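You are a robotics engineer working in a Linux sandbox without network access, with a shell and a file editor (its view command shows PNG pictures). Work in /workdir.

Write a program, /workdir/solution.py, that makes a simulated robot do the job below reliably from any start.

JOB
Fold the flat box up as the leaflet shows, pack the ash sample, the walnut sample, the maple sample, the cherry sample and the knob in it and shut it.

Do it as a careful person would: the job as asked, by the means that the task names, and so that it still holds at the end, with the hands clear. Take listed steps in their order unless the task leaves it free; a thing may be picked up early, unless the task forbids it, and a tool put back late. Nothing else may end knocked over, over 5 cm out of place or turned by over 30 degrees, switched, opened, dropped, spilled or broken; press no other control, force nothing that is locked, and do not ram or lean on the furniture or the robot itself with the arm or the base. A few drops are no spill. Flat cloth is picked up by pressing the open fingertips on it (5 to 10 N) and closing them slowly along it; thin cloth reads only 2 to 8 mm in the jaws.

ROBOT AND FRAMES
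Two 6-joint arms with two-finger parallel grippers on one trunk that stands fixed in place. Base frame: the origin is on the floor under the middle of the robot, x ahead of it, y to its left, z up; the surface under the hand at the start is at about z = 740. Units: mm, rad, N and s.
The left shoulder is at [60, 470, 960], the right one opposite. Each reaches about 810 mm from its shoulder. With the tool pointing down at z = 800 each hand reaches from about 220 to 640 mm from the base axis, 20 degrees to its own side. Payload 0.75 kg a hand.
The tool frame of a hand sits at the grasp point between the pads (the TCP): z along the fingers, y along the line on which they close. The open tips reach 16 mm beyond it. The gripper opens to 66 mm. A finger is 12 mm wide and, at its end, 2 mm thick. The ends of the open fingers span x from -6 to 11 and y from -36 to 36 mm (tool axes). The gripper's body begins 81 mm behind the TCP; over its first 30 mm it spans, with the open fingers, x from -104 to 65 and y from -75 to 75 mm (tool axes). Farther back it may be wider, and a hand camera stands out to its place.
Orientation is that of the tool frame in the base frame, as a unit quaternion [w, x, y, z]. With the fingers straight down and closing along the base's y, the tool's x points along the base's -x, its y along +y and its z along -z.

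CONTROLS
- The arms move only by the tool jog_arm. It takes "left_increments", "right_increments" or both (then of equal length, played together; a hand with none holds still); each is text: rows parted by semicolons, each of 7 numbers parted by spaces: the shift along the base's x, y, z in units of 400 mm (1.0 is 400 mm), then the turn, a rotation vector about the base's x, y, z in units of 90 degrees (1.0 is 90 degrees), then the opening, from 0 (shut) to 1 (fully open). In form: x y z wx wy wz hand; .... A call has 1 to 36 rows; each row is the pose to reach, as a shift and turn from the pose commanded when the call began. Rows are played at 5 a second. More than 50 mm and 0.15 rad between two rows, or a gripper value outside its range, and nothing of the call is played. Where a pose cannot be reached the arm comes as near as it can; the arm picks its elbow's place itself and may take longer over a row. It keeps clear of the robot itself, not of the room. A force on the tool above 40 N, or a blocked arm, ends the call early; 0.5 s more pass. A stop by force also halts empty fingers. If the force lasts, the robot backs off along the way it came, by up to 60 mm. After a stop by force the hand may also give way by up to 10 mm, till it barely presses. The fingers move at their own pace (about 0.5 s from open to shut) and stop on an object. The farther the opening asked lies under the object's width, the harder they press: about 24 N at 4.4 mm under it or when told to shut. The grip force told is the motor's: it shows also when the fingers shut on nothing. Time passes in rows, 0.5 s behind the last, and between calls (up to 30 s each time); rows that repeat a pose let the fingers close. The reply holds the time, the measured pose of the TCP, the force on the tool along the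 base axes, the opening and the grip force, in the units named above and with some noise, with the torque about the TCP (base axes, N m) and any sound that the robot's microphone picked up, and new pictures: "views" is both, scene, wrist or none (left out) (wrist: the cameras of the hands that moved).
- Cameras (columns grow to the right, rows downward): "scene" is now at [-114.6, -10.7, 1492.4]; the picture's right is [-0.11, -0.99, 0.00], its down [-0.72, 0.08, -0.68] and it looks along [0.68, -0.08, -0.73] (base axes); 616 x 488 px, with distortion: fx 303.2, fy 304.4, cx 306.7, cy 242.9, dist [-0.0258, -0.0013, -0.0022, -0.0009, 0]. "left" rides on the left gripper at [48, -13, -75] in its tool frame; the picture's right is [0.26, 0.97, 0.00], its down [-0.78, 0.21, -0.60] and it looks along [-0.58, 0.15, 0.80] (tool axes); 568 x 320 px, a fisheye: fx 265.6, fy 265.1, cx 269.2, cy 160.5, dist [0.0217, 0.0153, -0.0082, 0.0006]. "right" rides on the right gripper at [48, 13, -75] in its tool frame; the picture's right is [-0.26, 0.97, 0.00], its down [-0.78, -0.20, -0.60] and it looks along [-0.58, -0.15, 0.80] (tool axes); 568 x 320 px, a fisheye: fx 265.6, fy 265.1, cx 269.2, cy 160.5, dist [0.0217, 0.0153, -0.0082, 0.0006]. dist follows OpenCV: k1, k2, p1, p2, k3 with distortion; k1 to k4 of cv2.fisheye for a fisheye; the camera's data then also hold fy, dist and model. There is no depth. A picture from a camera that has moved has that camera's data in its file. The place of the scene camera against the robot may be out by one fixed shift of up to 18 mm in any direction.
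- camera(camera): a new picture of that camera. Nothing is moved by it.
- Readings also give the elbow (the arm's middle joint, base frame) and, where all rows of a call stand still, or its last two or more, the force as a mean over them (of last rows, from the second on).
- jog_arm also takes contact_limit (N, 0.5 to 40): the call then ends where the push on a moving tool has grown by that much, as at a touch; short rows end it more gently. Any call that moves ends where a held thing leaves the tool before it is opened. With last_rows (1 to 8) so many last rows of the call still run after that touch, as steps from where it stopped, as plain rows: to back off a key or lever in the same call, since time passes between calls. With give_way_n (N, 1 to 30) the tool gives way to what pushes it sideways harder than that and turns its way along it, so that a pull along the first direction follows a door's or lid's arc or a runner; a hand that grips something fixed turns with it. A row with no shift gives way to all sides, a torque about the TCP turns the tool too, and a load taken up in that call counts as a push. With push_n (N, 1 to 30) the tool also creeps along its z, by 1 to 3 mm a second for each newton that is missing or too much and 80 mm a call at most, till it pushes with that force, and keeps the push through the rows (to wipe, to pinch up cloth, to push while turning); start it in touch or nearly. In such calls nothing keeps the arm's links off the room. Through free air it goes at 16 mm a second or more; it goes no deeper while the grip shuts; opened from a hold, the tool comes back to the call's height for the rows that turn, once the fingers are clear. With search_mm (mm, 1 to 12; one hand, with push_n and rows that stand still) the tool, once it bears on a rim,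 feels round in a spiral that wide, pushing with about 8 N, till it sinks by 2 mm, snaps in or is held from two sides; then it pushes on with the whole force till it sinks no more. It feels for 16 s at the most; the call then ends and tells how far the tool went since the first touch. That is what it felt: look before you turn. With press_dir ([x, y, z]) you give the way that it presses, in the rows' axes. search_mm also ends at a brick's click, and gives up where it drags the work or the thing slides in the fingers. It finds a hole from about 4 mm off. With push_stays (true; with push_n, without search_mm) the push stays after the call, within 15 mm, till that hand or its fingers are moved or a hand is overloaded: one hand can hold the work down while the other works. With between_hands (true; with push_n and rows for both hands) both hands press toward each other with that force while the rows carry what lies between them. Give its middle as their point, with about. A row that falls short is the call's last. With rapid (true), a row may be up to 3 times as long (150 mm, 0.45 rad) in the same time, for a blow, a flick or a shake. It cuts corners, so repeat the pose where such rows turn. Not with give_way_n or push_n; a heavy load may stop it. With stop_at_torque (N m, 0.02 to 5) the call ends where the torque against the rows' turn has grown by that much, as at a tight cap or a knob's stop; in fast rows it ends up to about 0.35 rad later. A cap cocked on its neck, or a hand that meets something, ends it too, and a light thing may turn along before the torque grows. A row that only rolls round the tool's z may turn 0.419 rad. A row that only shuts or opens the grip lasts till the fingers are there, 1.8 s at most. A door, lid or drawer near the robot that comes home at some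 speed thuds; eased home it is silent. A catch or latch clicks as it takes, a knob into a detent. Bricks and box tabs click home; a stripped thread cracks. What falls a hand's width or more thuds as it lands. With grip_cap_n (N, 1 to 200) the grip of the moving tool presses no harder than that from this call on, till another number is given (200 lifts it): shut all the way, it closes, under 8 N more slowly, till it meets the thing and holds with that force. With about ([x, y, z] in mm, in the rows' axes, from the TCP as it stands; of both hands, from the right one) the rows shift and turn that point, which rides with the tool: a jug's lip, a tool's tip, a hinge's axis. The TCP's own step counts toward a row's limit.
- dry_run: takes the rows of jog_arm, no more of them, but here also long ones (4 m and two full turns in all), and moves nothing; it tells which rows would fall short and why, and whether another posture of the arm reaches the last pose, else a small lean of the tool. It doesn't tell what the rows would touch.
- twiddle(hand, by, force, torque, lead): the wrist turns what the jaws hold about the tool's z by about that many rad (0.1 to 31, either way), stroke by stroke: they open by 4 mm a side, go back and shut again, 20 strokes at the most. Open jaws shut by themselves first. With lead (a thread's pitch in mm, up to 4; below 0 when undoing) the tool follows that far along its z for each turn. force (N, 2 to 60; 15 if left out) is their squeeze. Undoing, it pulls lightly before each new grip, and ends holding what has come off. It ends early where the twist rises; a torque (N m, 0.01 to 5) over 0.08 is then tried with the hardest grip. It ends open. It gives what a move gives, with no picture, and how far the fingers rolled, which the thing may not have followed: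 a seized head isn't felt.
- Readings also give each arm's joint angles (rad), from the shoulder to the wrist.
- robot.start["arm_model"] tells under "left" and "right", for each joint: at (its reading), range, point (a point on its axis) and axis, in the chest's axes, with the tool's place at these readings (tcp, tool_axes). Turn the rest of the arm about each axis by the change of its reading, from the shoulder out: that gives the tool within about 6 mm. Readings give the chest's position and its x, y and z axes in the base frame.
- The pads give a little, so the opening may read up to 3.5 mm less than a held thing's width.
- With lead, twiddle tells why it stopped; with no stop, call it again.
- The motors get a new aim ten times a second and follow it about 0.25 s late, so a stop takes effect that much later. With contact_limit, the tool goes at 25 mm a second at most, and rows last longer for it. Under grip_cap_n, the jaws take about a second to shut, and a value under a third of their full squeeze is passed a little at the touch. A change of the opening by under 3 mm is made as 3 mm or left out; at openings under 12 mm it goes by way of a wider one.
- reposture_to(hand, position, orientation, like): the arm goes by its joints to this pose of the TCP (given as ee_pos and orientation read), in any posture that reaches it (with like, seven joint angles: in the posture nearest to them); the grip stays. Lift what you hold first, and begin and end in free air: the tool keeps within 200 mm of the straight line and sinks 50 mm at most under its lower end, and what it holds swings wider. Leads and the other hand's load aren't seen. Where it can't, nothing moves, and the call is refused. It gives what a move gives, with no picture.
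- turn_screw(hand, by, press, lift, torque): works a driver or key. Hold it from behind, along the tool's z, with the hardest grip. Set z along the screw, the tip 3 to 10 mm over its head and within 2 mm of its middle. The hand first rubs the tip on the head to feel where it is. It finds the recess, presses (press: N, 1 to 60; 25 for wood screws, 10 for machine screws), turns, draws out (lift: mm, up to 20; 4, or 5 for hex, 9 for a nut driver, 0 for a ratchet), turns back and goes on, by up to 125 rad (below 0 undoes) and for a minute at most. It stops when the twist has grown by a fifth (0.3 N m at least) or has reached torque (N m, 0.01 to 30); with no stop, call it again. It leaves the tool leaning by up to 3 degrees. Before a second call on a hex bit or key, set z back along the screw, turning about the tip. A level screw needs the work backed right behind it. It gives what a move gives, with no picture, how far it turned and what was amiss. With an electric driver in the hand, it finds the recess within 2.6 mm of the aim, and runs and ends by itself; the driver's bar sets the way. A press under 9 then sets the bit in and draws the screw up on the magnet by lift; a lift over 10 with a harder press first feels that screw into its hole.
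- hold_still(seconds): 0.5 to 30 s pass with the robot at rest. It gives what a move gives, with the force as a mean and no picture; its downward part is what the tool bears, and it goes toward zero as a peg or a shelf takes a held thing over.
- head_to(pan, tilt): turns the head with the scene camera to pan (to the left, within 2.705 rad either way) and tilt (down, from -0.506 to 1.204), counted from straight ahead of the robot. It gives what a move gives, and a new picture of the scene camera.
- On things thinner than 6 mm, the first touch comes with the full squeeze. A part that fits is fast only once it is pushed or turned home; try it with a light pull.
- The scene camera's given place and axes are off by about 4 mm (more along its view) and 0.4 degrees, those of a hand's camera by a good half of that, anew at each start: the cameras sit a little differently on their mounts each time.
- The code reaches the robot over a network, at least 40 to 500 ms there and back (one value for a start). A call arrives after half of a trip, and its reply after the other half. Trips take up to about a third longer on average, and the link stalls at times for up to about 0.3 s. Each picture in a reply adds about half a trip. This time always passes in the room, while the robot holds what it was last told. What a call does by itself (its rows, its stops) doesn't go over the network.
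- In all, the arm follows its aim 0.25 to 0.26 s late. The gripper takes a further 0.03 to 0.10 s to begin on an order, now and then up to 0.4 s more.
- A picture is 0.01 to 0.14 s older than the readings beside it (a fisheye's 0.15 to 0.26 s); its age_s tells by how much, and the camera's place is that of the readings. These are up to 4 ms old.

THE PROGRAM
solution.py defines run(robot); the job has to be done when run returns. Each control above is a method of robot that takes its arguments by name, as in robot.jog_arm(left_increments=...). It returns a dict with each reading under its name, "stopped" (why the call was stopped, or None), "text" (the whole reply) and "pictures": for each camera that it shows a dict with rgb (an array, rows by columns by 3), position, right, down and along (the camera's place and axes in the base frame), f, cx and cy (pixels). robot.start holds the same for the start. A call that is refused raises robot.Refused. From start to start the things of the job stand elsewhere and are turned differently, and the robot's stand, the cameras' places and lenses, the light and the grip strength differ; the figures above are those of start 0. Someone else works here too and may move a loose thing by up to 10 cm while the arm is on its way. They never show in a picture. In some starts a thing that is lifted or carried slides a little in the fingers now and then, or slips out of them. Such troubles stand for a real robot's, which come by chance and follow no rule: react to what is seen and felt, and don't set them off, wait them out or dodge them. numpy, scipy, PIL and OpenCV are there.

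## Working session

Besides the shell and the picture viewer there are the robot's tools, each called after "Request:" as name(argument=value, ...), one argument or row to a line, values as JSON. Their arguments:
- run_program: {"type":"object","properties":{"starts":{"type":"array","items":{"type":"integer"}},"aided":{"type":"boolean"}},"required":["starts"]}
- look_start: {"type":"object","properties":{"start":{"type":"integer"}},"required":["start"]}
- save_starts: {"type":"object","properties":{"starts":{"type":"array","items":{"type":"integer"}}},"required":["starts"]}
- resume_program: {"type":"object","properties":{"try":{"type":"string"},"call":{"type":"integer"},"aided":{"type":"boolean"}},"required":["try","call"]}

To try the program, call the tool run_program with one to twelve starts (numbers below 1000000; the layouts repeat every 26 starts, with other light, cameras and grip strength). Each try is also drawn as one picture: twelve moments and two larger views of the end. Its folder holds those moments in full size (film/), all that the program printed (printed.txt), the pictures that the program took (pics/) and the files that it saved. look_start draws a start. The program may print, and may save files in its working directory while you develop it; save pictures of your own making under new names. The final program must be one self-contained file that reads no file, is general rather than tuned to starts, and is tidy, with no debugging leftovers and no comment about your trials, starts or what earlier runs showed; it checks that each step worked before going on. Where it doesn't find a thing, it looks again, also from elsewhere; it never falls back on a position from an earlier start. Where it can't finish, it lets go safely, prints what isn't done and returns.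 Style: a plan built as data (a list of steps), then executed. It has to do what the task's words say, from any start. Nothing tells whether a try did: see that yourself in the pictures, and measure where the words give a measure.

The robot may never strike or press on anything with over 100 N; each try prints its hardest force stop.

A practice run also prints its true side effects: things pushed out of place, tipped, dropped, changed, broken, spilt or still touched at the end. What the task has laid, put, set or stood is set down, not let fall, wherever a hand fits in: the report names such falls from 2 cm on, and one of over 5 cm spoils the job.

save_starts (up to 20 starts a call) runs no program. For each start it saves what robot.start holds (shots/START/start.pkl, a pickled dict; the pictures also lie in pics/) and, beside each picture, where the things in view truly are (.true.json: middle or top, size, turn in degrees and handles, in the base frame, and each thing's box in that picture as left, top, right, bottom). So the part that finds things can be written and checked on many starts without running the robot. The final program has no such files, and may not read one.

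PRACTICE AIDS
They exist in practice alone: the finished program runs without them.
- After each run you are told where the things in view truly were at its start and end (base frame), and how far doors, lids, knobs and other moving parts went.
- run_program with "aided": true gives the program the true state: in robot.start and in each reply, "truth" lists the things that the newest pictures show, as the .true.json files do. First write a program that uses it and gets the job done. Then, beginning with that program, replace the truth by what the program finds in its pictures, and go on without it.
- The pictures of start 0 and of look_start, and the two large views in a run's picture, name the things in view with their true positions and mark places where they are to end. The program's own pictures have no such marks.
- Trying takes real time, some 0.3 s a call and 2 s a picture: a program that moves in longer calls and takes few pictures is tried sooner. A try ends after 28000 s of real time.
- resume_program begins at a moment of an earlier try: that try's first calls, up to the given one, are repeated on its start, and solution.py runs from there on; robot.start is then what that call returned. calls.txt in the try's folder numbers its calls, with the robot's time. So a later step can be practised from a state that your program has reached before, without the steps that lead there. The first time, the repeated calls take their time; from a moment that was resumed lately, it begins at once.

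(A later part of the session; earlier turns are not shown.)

```bash
cd /workdir && ls && cat lib0.py lib1.py
```

```text
calib.pkl
cals.py
dev.py
e1.py
e2.py
e3.py
e4.py
e5.py
e6.py
errm.py
errm2.py
fine.py
fr.py
kin.py
lib0.py
lib1.py
mkcal.py
mont.py
outl.py
ov.py
parts.py
pics
rc.py
runs
shots
solution.py
start0
stf.py
top.py
import numpy as np, cv2, pickle, json
from scipy.spatial.transform import Rotation as Rot
np.set_printoptions(precision=1,suppress=True,linewidth=200)
def unit(v): v=np.asarray(v,float); return v/np.linalg.norm(v)
def q2R(q): return Rot.from_quat([q[1],q[2],q[3],q[0]]).as_matrix()
def frame(z,y):
    z=unit(z); y=np.asarray(y,float); y=unit(y-z*(y@z)); return np.column_stack([np.cross(y,z),y,z])
def rays(pic,px):
    K=np.array([[pic['f'],0,pic['cx']],[0,pic['fy'],pic['cy']],[0,0,1.]]); px=np.asarray(px,float).reshape(-1,1,2)
    d=np.asarray(pic['dist'],float)
    n=(cv2.fisheye.undistortPoints(px,K,d) if pic['model']=='fisheye' else cv2.undistortPoints(px,K,d)).reshape(-1,2)
    return n[:,:1]*pic['right']+n[:,1:]*pic['down']+pic['along']
def on_plane(pic,px,z):
    r=rays(pic,px); p=np.asarray(pic['position']); return p+r*((z-p[2])/r[:,2:])
def project(pic,P):
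    P=np.asarray(P,float).reshape(-1,3)-pic['position']
    x,y,z=P@pic['right'],P@pic['down'],P@pic['along']; d=pic['dist']
    if pic['model']=='fisheye':
        r=np.hypot(x,y)+1e-9; t=np.arctan2(r,z); t2=t*t
        s=t*(1+t2*(d[0]+t2*(d[1]+t2*(d[2]+t2*d[3]))))/r; a,b=x*s,y*s
    else:
        x,y=x/z,y/z; r2=x*x+y*y; k=1+r2*(d[0]+r2*(d[1]+r2*d[4]))
        a=x*k+2*d[2]*x*y+d[3]*(r2+2*x*x); b=y*k+d[2]*(r2+2*y*y)+2*d[3]*x*y
    return np.column_stack([a*pic['f']+pic['cx'],b*pic['fy']+pic['cy']])
class Bot:
    def __init__(s,robot):
        s.r=robot; s.last=robot.start
        s.cmd={h:[np.array(robot.start[h+'_ee_pos'],float),q2R(robot.start[h+'_orientation']),robot.start[h+'_finger_gap']/66] for h in('left','right')}
    def pos(s,h): return np.array(s.last[h+'_ee_pos'],float)
    def R(s,h): return q2R(s.last[h+'_orientation'])
    def go(s,left=None,right=None,step=40,turn=0.13,hold=0,**kw):
        tg={h:t for h,t in(('left',left),('right',right)) if t is not None}
        n=1
        for h,t in tg.items():
            p0,R0,g0=s.cmd[h]
            t=[p0 if t[0] is None else np.asarray(t[0],float),R0 if t[1] is None else t[1],g0 if t[2] is None else t[2]]; tg[h]=t
            n=max(n,int(np.ceil(np.linalg.norm(t[0]-p0)/step)),int(np.ceil(Rot.from_matrix(t[1]@R0.T).magnitude()/turn)))
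        paths={}
        for h,t in tg.items():
            p0,R0,g0=s.cmd[h]; w=Rot.from_matrix(t[1]@R0.T).as_rotvec()
            paths[h]=[(p0+(t[0]-p0)*k/n,Rot.from_rotvec(w*k/n).as_matrix()@R0,t[2]) for k in list(range(1,n+1))+[n]*hold]
        return s.play(paths,**kw)
    def play(s,paths,**kw):
        n=len(next(iter(paths.values())))
        for i in range(0,n,36):
            a=dict(kw)
            if i+36<n: a.pop('views',None)
            for h,pa in paths.items():
                p0,R0,_=s.cmd[h]
                a[h+'_increments']='; '.join(' '.join('%.5f'%v for v in [*((p-p0)/400),*(Rot.from_matrix(R@R0.T).as_rotvec()/(np.pi/2)),g]) for p,R,g in pa[i:i+36])
                s.cmd[h]=list(pa[i:i+36][-1])
            s.last=s.r.jog_arm(**a)
            if s.last['stopped']:
                print('STOPPED',s.last['stopped']); break
        return s.last
    def show(s,tag=''):
        for h in('left','right'):
            e=Rot.from_matrix(s.R(h)@s.cmd[h][1].T).as_rotvec()*57.3
            print(tag,h,'t',s.last['time'],'cmd',s.cmd[h][0],'err',s.pos(h)-s.cmd[h][0],'rot',e,'F',s.last[h+'_contact_force'],'gap',s.last[h+'_finger_gap'],'q',s.last[h+'_joint angles'])
SIDE={'left':1,'right':-1}
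LO=np.array([-3.054,-1.815,0.035,-3.054,-1.832,-3.054]); HI=np.array([3.054,1.221,3.106,3.054,2.199,3.054])
def Rz(a): c,s=np.cos(a),np.sin(a); return np.array([[c,-s,0],[s,c,0],[0,0,1.]])
def Ry(a): c,s=np.cos(a),np.sin(a); return np.array([[c,0,s],[0,1.,0],[-s,0,c]])
def Rx(a): c,s=np.cos(a),np.sin(a); return np.array([[1.,0,0],[0,c,-s],[0,s,c]])
def fk(h,q):
    s=-SIDE[h]; R=Rz(s*q[0])@Ry(q[1]); p=np.array([60,470*SIDE[h],960.])+R@[59.5,0,300]
    R=R@Ry(q[2]); p=p+R@[0,0,300]; R=R@Rz(s*q[3])@Ry(q[4])@Rz(s*q[5])
    return p+R@[0,0,199.8],R
def ik(h,p,R,flip=False):
    s=-SIDE[h]; w=p-199.8*R[:,2]-[60,470*SIDE[h],960.]
    a=np.arctan2(w[1],w[0]); r=np.hypot(w[0],w[1]); d=np.hypot(r,w[2]); L=np.hypot(59.5,300); o=np.arctan2(59.5,300)
    c=(d*d-L*L-300**2)/(2*L*300)
    if abs(c)>1: return None
    e=np.arccos(c); q1=np.arctan2(r,w[2])-np.arctan2(300*np.sin(e),L+300*c)-o; q2=e+o
    M=(Rz(a)@Ry(q1+q2)).T@R; k=-1 if flip else 1
    q4=k*np.arccos(np.clip(M[2,2],-1,1)); q3=np.arctan2(k*M[1,2],k*M[0,2]); q5=np.arctan2(k*M[2,1],-k*M[2,0])
    return np.array([s*a,q1,q2,s*q3,q4,s*q5])
def qof(r,h): return np.delete(np.array(r[h+'_joint angles']),2)
def tool(az,tilt,roll=0):
    """fingers lean by tilt (deg) from straight down, pointing toward azimuth az; roll 0: closing line level, camera on the low side"""
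    return Rz(np.radians(az))@Ry(np.pi-np.radians(tilt))@Rz(np.radians(roll))
def tr(r,names=None):
    out={}
    for t in r.get('truth',[]):
        n=t['name'].replace('flat box ','')
        if 'now' in t: out[n]=t['now']
        elif n=='flat box': out['box']=(t['centre'],t['yaw'],t['tilt'])
    return out
def settle(b,tol=1.0,n=4,gain=1.0,**tg):
    for i in range(n):
        a={}
        for h,(p,R) in tg.items():
            e=np.asarray(p,float)-b.pos(h); w=Rot.from_matrix(R@b.R(h).T).as_rotvec()
            if np.linalg.norm(e)>tol: a[h]=(b.cmd[h][0]+gain*e,Rot.from_rotvec(gain*w).as_matrix()@b.cmd[h][1],None)
        if not a: break
        b.go(hold=1,**a)
CAM={'left':(np.array([48,-13,-75.]),unit([-.58,.15,.8])),'right':(np.array([48,13,-75.]),unit([-.58,-.15,.8]))}
BODY=np.array([[x,y,z] for x,y,z in [(0,36,16),(0,-36,16),(-25,75,-75),(-25,-75,-75),(25,75,-75),(25,-75,-75),(65,0,-85),(-104,25,-110),(-104,-25,-110)]],float)
def jmove(b,hold=2,grip={},**kw):
    tg={h:kw.pop(h) for h in SIDE if h in kw}
    n=2
    q0={}
    for h,q in tg.items():
        c=[ik(h,*b.cmd[h][:2],flip=f) for f in (False,True)]; m=qof(b.last,h)
        q0[h]=min(c,key=lambda a:np.abs(a-m).max()) if c[0] is not None else m
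    while True:
        paths={h:[(*fk(h,q0[h]+(q-q0[h])*k/n),grip.get(h,b.cmd[h][2])) for k in range(n+1)] for h,q in tg.items()}
        if all(np.linalg.norm(a[0]-c[0])<42 and Rot.from_matrix(a[1]@c[1].T).magnitude()<.14 for pa in paths.values() for a,c in zip(pa,pa[1:])) and all(np.abs(q-q0[h]).max()/n<.2 for h,q in tg.items()): break
        n+=1
    return b.play({h:pa[1:]+[pa[-1]]*hold for h,pa in paths.items()},**kw)
def R2q(R): x,y,z,w=Rot.from_matrix(R).as_quat(); return [float(w),float(x),float(y),float(z)]
def repost(b,h,q):
    p,R=fk(h,q); b.last=b.r.reposture_to(hand=h,position=[float(v) for v in p],orientation=R2q(R),like=[float(v) for v in np.insert(q,2,0)]); b.cmd[h][:2]=p,R
    if b.last['stopped']: print('STOPPED',b.last['stopped'])
BAND=np.array([5.5,11,7.5,3,2,4.5])/1000; KP=np.array([65,265,227,15,72,10.])
TIP=np.array([2.5,0,16.])
LOG=[]
class Arm:
    def __init__(s,h,start,cal):
        s.h=h; s.dq,s.t,s.w=[np.array(c,float) for c in cal]; s.W=Rot.from_rotvec(s.w).as_matrix()
        s.q=qof(start,h); s.cmd=(np.array(start[h+'_ee_pos'],float),q2R(start[h+'_orientation'])); s.grip=start[h+'_finger_gap']/66
        s.bias=np.array([0,-17,-9,0,-3,0])/1000; s.f=np.zeros(3); s.d=np.zeros(6); s.read(start)
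    def read(s,r):
        q=qof(r,s.h); p=np.array(r[s.h+'_ee_pos']); J=np.array([(fk(s.h,q+e)[0]-fk(s.h,q)[0])*1e4 for e in np.eye(6)*1e-4]).T
        s.m=q+np.linalg.pinv(J)@(p-fk(s.h,q)[0]); s.F=np.array(r.get(s.h+'_mean force',r[s.h+'_contact_force'])); s.gap=r[s.h+'_finger_gap']
    def give(s,q,f):
        J=np.array([(s.pose(q+e)[0]-s.pose(q)[0])*10 for e in np.eye(6)*1e-4]); return J@f/KP
    def pose(s,q,pt=TIP):
        p,R=fk(s.h,q+s.dq); R=s.W@R; return p+s.t+R@pt,R
    def now(s,pt=TIP): return s.pose(s.m,pt)
    def solve(s,p,R,pt=TIP,near=None):
        c=[ik(s.h,np.asarray(p,float)-R@pt-s.t,s.W.T@R,f) for f in (False,True)]
        if c[0] is None: raise ValueError(f'{s.h} cannot reach {p}')
        q=(c[0] if near is None else min(c,key=lambda a:np.abs(a-near).sum()))-s.dq
        if (q<LO).any() or (q>HI).any(): raise ValueError(f'{s.h} joint limit {p} {q}')
        return q
class Bot2:
    def __init__(s,robot,cal):
        s.r=robot; s.last=robot.start; s.a={h:Arm(h,robot.start,cal[h]) for h in SIDE}
    def play(s,paths,grip={},hold=1,learn=True,force={},**kw):
        n=max(len(p) for p in paths.values()); C={}
        for h,pa in paths.items():
            a=s.a[h]; C[h]=[]; a.grip=grip.get(h,a.grip)
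            f0=a.f; f1=np.array(force.get(h,f0),float)
            for k,q in enumerate(list(pa)+[pa[-1]]*(n-len(pa)+hold)):
                a.f=f0+(f1-f0)*min((k+1)/n,1); a.d=np.clip(a.d+(q-a.q)/.002,-1,1); a.q=q; C[h].append(fk(h,q+a.bias+BAND*a.d+a.give(q,a.f)))
        rows={h:[s.a[h].cmd] for h in C}
        for k in range(n+hold):
            D={h:(rows[h][-1],C[h][k][0]-rows[h][-1][0],Rot.from_matrix(C[h][k][1]@rows[h][-1][1].T).as_rotvec()) for h in C}
            m=int(max(max(np.linalg.norm(d[1])/48,np.linalg.norm(d[2])/.145) for d in D.values()))+1
            for h,((p,R),dp,w) in D.items(): rows[h]+=[(p+dp*j/m,Rot.from_rotvec(w*j/m).as_matrix()@R) for j in range(1,m+1)]
        rows={h:r[1:] for h,r in rows.items()}; n=len(rows[h])-hold
        for i in range(0,n+hold,36):
            k=dict(kw)
            if i+36<n+hold: k.pop('views',None)
            for h in rows:
                a=s.a[h]; p0,R0=a.cmd
                k[h+'_increments']='; '.join(' '.join('%.5f'%v for v in [*((p-p0)/400),*(Rot.from_matrix(R@R0.T).as_rotvec()/(np.pi/2)),a.grip]) for p,R in rows[h][i:i+36]); a.cmd=rows[h][i:i+36][-1]
            s.last=s.r.jog_arm(**k)
            for a in s.a.values(): a.read(s.last); LOG.append((a.h,a.q.copy(),a.q+a.bias+BAND*a.d,a.m.copy(),a.F,s.last[a.h+'_ft_torque']))
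            for l in s.last['text'].split('\n'):
                if 'sound' in l or 'hear' in l or 'short' in l or 'click' in l: print('   >>',l)
            if s.last['stopped']:
                print('STOPPED',s.last['stopped'])
                for h in rows: a=s.a[h]; a.cmd=fk(h,a.m); a.q=a.m.copy(); a.d*=0
                return s.last
        if learn:
            for h in rows: a=s.a[h]; a.bias+=(a.q-a.m)*[.8,.8,.8,.4,.6,.4]
        return s.last
    def home(s):
        for h in SIDE:
            a=s.a[h]; q=ik(h,np.array([330,330.*SIDE[h],1050]),tool(0,0)); p,R=fk(h,q)
            s.last=s.r.reposture_to(hand=h,position=[float(v) for v in p],orientation=R2q(R),like=[float(v) for v in np.insert(q,2,0)])
            a.cmd=(p,R); a.q=q-a.bias
        for a in s.a.values(): a.read(s.last); print('home',s.last[a.h+'_ee_pos'])
    def jpath(s,h,q):
        q0=s.a[h].q; n=1
        while True:
            P=[fk(h,q0+(q-q0)*k/n) for k in range(n+1)]
            if np.abs(q-q0).max()/n<.2 and all(np.linalg.norm(a[0]-c[0])<40 and Rot.from_matrix(a[1]@c[1].T).magnitude()<.125 for a,c in zip(P,P[1:])): return [q0+(q-q0)*k/n for k in range(1,n+1)]
            n+=1
    def lpath(s,h,way,pt=TIP,step=8):
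        a=s.a[h]; p0,R0=a.pose(a.q,pt); out=[]; q=a.q
        for p,R in way:
            R=R0 if R is None else R; p=np.asarray(p,float); w=Rot.from_matrix(R@R0.T).as_rotvec(); n=int(max(np.linalg.norm(p-p0)/step,np.linalg.norm(w)/.06))+1
            for k in range(1,n+1): q=a.solve(p0+(p-p0)*k/n,Rot.from_rotvec(w*k/n).as_matrix()@R0,pt,q); out.append(q)
            p0,R0=p,R
        return out
    def jgo(s,h,p,R,pt=TIP,g=None,**kw): return s.play({h:s.jpath(h,s.a[h].solve(p,R,pt))},{} if g is None else {h:g},hold=2,**kw)
    def lgo(s,h,p,R=None,pt=TIP,g=None,step=8,**kw): return s.play({h:s.lpath(h,[(p,R)],pt,step)},{} if g is None else {h:g},**kw)
    def rel(s,h,d,pt=TIP,**kw): return s.lgo(h,s.a[h].pose(s.a[h].q,pt)[0]+d,None,pt,**kw)
    def touch(s,h,force=4,pt=TIP,step=1.5,far=25):
        a=s.a[h]; s.rel(h,[0,0,-2]); F0=a.F[2]
        for k in range(int(far/step)):
            s.rel(h,[0,0,-step],learn=False,hold=2)
            if a.F[2]-F0>force: break
        print('touch',h,a.now(pt)[0],'aim',a.pose(a.q,pt)[0],'F',a.F,F0); return a.now(pt)[0]
    def press(s,h,f,n=4,**kw): return s.play({h:[s.a[h].q]*n},force={h:f},learn=False,**kw)
```

```bash
cd /workdir && cat cals.py e5.py && cat mont.py && ls runs && ls runs/012* | head -30
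```

```text
CALS={0: {'left': [[0.02687, 0.00083, 0.00571, -0.07126, 0.00093, 0.00228], [5.23, -2.29, 0.84], [0.00237, -9e-05, -0.00232]], 'right': [[0.00806, -0.00695, 0.0115, -0.03507, -0.00194, 0.04738], [1.39, 1.51, -1.65], [0.00309, -0.0023, -0.00416]]}, 21: {'left': [[-0.00139, -0.00071, 0.00178, -0.01687, -0.00266, -0.03946], [-4.6, -4.28, 0.42], [0.00148, 0.0025, 0.00022]], 'right': [[-0.00812, -0.00763, -0.00115, 0.04726, -0.02201, 0.04306], [-3.9, -6.51, -3.12], [0.00909, 0.00739, -0.00569]]}, 3: {'left': [[0.00026, 0.00256, 0.00331, -0.00162, 0.00535, -0.04143], [1.67, -1.08, 1.64], [0.00148, -0.00459, 0.00235]], 'right': [[-0.00496, -0.00452, 0.0035, 0.0242, -0.03943, -0.03208], [-7.0, -3.38, -0.5], [0.00275, -0.00396, 0.00195]]}}
def run(robot):
    b=Bot2(robot,CALS[21]); r=b.a['right']; l=b.a['left']; b.home()
    def box():
        nonlocal o,yaw,B
        t=tr(robot.camera(camera='scene'))['box']; o=np.array([*t[0][:2],740.]); yaw=t[1]+180; B=Rz(np.radians(yaw))
    o=yaw=B=None; box(); W=lambda *p:o+B@p
    pt=TIP+[0,-33,0]
    def rep(): t=tr(b.last); print((r.now(pt)[0]-o)@B,r.F,l.F,t['box'][0],t.get('right back ear'),t.get('right side'))
    b.jgo('right',(380,-450,900),tool(0,0)); RL=tool(-70,35,0)
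    b.jgo('left',W(-117,60,100),RL,g=0); b.lgo('left',W(-117,60,18),RL,step=20); b.rel('left',[0,0,-4]); b.rel('left',[0,0,-10],learn=False,step=3); rep(); b.press('left',[0,0,-12]); rep(); print(l.now()[0]-W(-117,60,0)); box()
    R=tool(90+yaw,15,90); print(R[:,1])
    b.jgo('right',W(-115,-152,100),R,pt,g=1); b.lgo('right',W(-115,-152,12),R,pt,step=20); b.lgo('right',W(-115,-152,6),R,pt,step=3); rep()
    b.lgo('right',W(-115,-152,0),R,pt,step=2,learn=False,force={'right':[0,0,-3]}); rep(); robot.camera(camera='right')
    b.lgo('right',W(-115,-147.5,0),R,pt,step=2,learn=False,force={'right':B@[0,5,-3]}); rep()
    b.press('right',B@[0,5,0],6); rep()
    arc=lambda a,r_:W(-115,-88.3-r_*np.cos(np.radians(a)),r_*np.sin(np.radians(a)))
    for a in (3,8,15,25,35): b.lgo('right',arc(a,59),None,pt,learn=False,step=1); rep()
    b.press('right',[0,0,0]); b.lgo('right',arc(25,66),None,pt,learn=False); rep(); b.lgo('right',arc(0,66)+[0,0,3],None,pt); rep(); robot.camera(camera='right')
    if tr(b.last)['right back ear']<3: return
    for top in (45,70,90,110,130,150):
        a0=tr(b.last).get('right back ear'); a0=max(a0-15,3)
        b.lgo('right',arc(a0,62),None,pt,step=4)
        b.play({'right':b.lpath('right',[(arc(a,r_),tool(90+yaw,np.clip(a-70,15,55),90)) for a,r_ in zip(np.linspace(a0,top-4,8),[54,48,44,42,42,42,42,42])],pt,step=4)},learn=False,hold=3,views='wrist' if top in(90,150) else 'none'); print('push',top,end=' '); rep()
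        b.play({'right':b.lpath('right',[(arc(a,46),tool(90+yaw,np.clip(a-70,15,55),90)) for a in np.linspace(top,max(top-80,5),8)],pt,step=4)},hold=3); print('  free',end=' '); rep()
    for k in range(3): b.last=robot.hold_still(seconds=10); rep()
    robot.camera(camera='right')
import cv2,glob,sys,numpy as np
# mont.py out cols scale files...   (wrist pictures are turned upright)
out,cols,sc=sys.argv[1],int(sys.argv[2]),float(sys.argv[3]); ims=[]
for f in sys.argv[4:]:
    im=cv2.imread(f)
    if f.endswith(('left.png','right.png')): im=im[::-1,::-1].copy()
    elif im.shape[0]==488: im=cv2.resize(im[150:390,95:521],(568,320),interpolation=cv2.INTER_CUBIC)
    im=(255*np.clip(im/np.percentile(im,97),0,1)**0.7).astype(np.uint8)
    im=cv2.resize(im,None,fx=sc,fy=sc,interpolation=cv2.INTER_CUBIC if sc>1 else cv2.INTER_AREA); cv2.putText(im,f.split('/')[-1][:-4],(5,18),0,.55,(0,0,255),2); ims.append(im)
while len(ims)%cols: ims.append(ims[0]*0)
cv2.imwrite(out,np.vstack([np.hstack(ims[i:i+cols]) for i in range(0,len(ims),cols)]))
003_start0
004_start0
005_start0
005_start21
005_start3
006_start21
007_start21
008_start21
009_start21
010_start21
010_start3
011_start21
012_start21
calls.txt
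film
film.png
pics
printed.txt
solution.py
```

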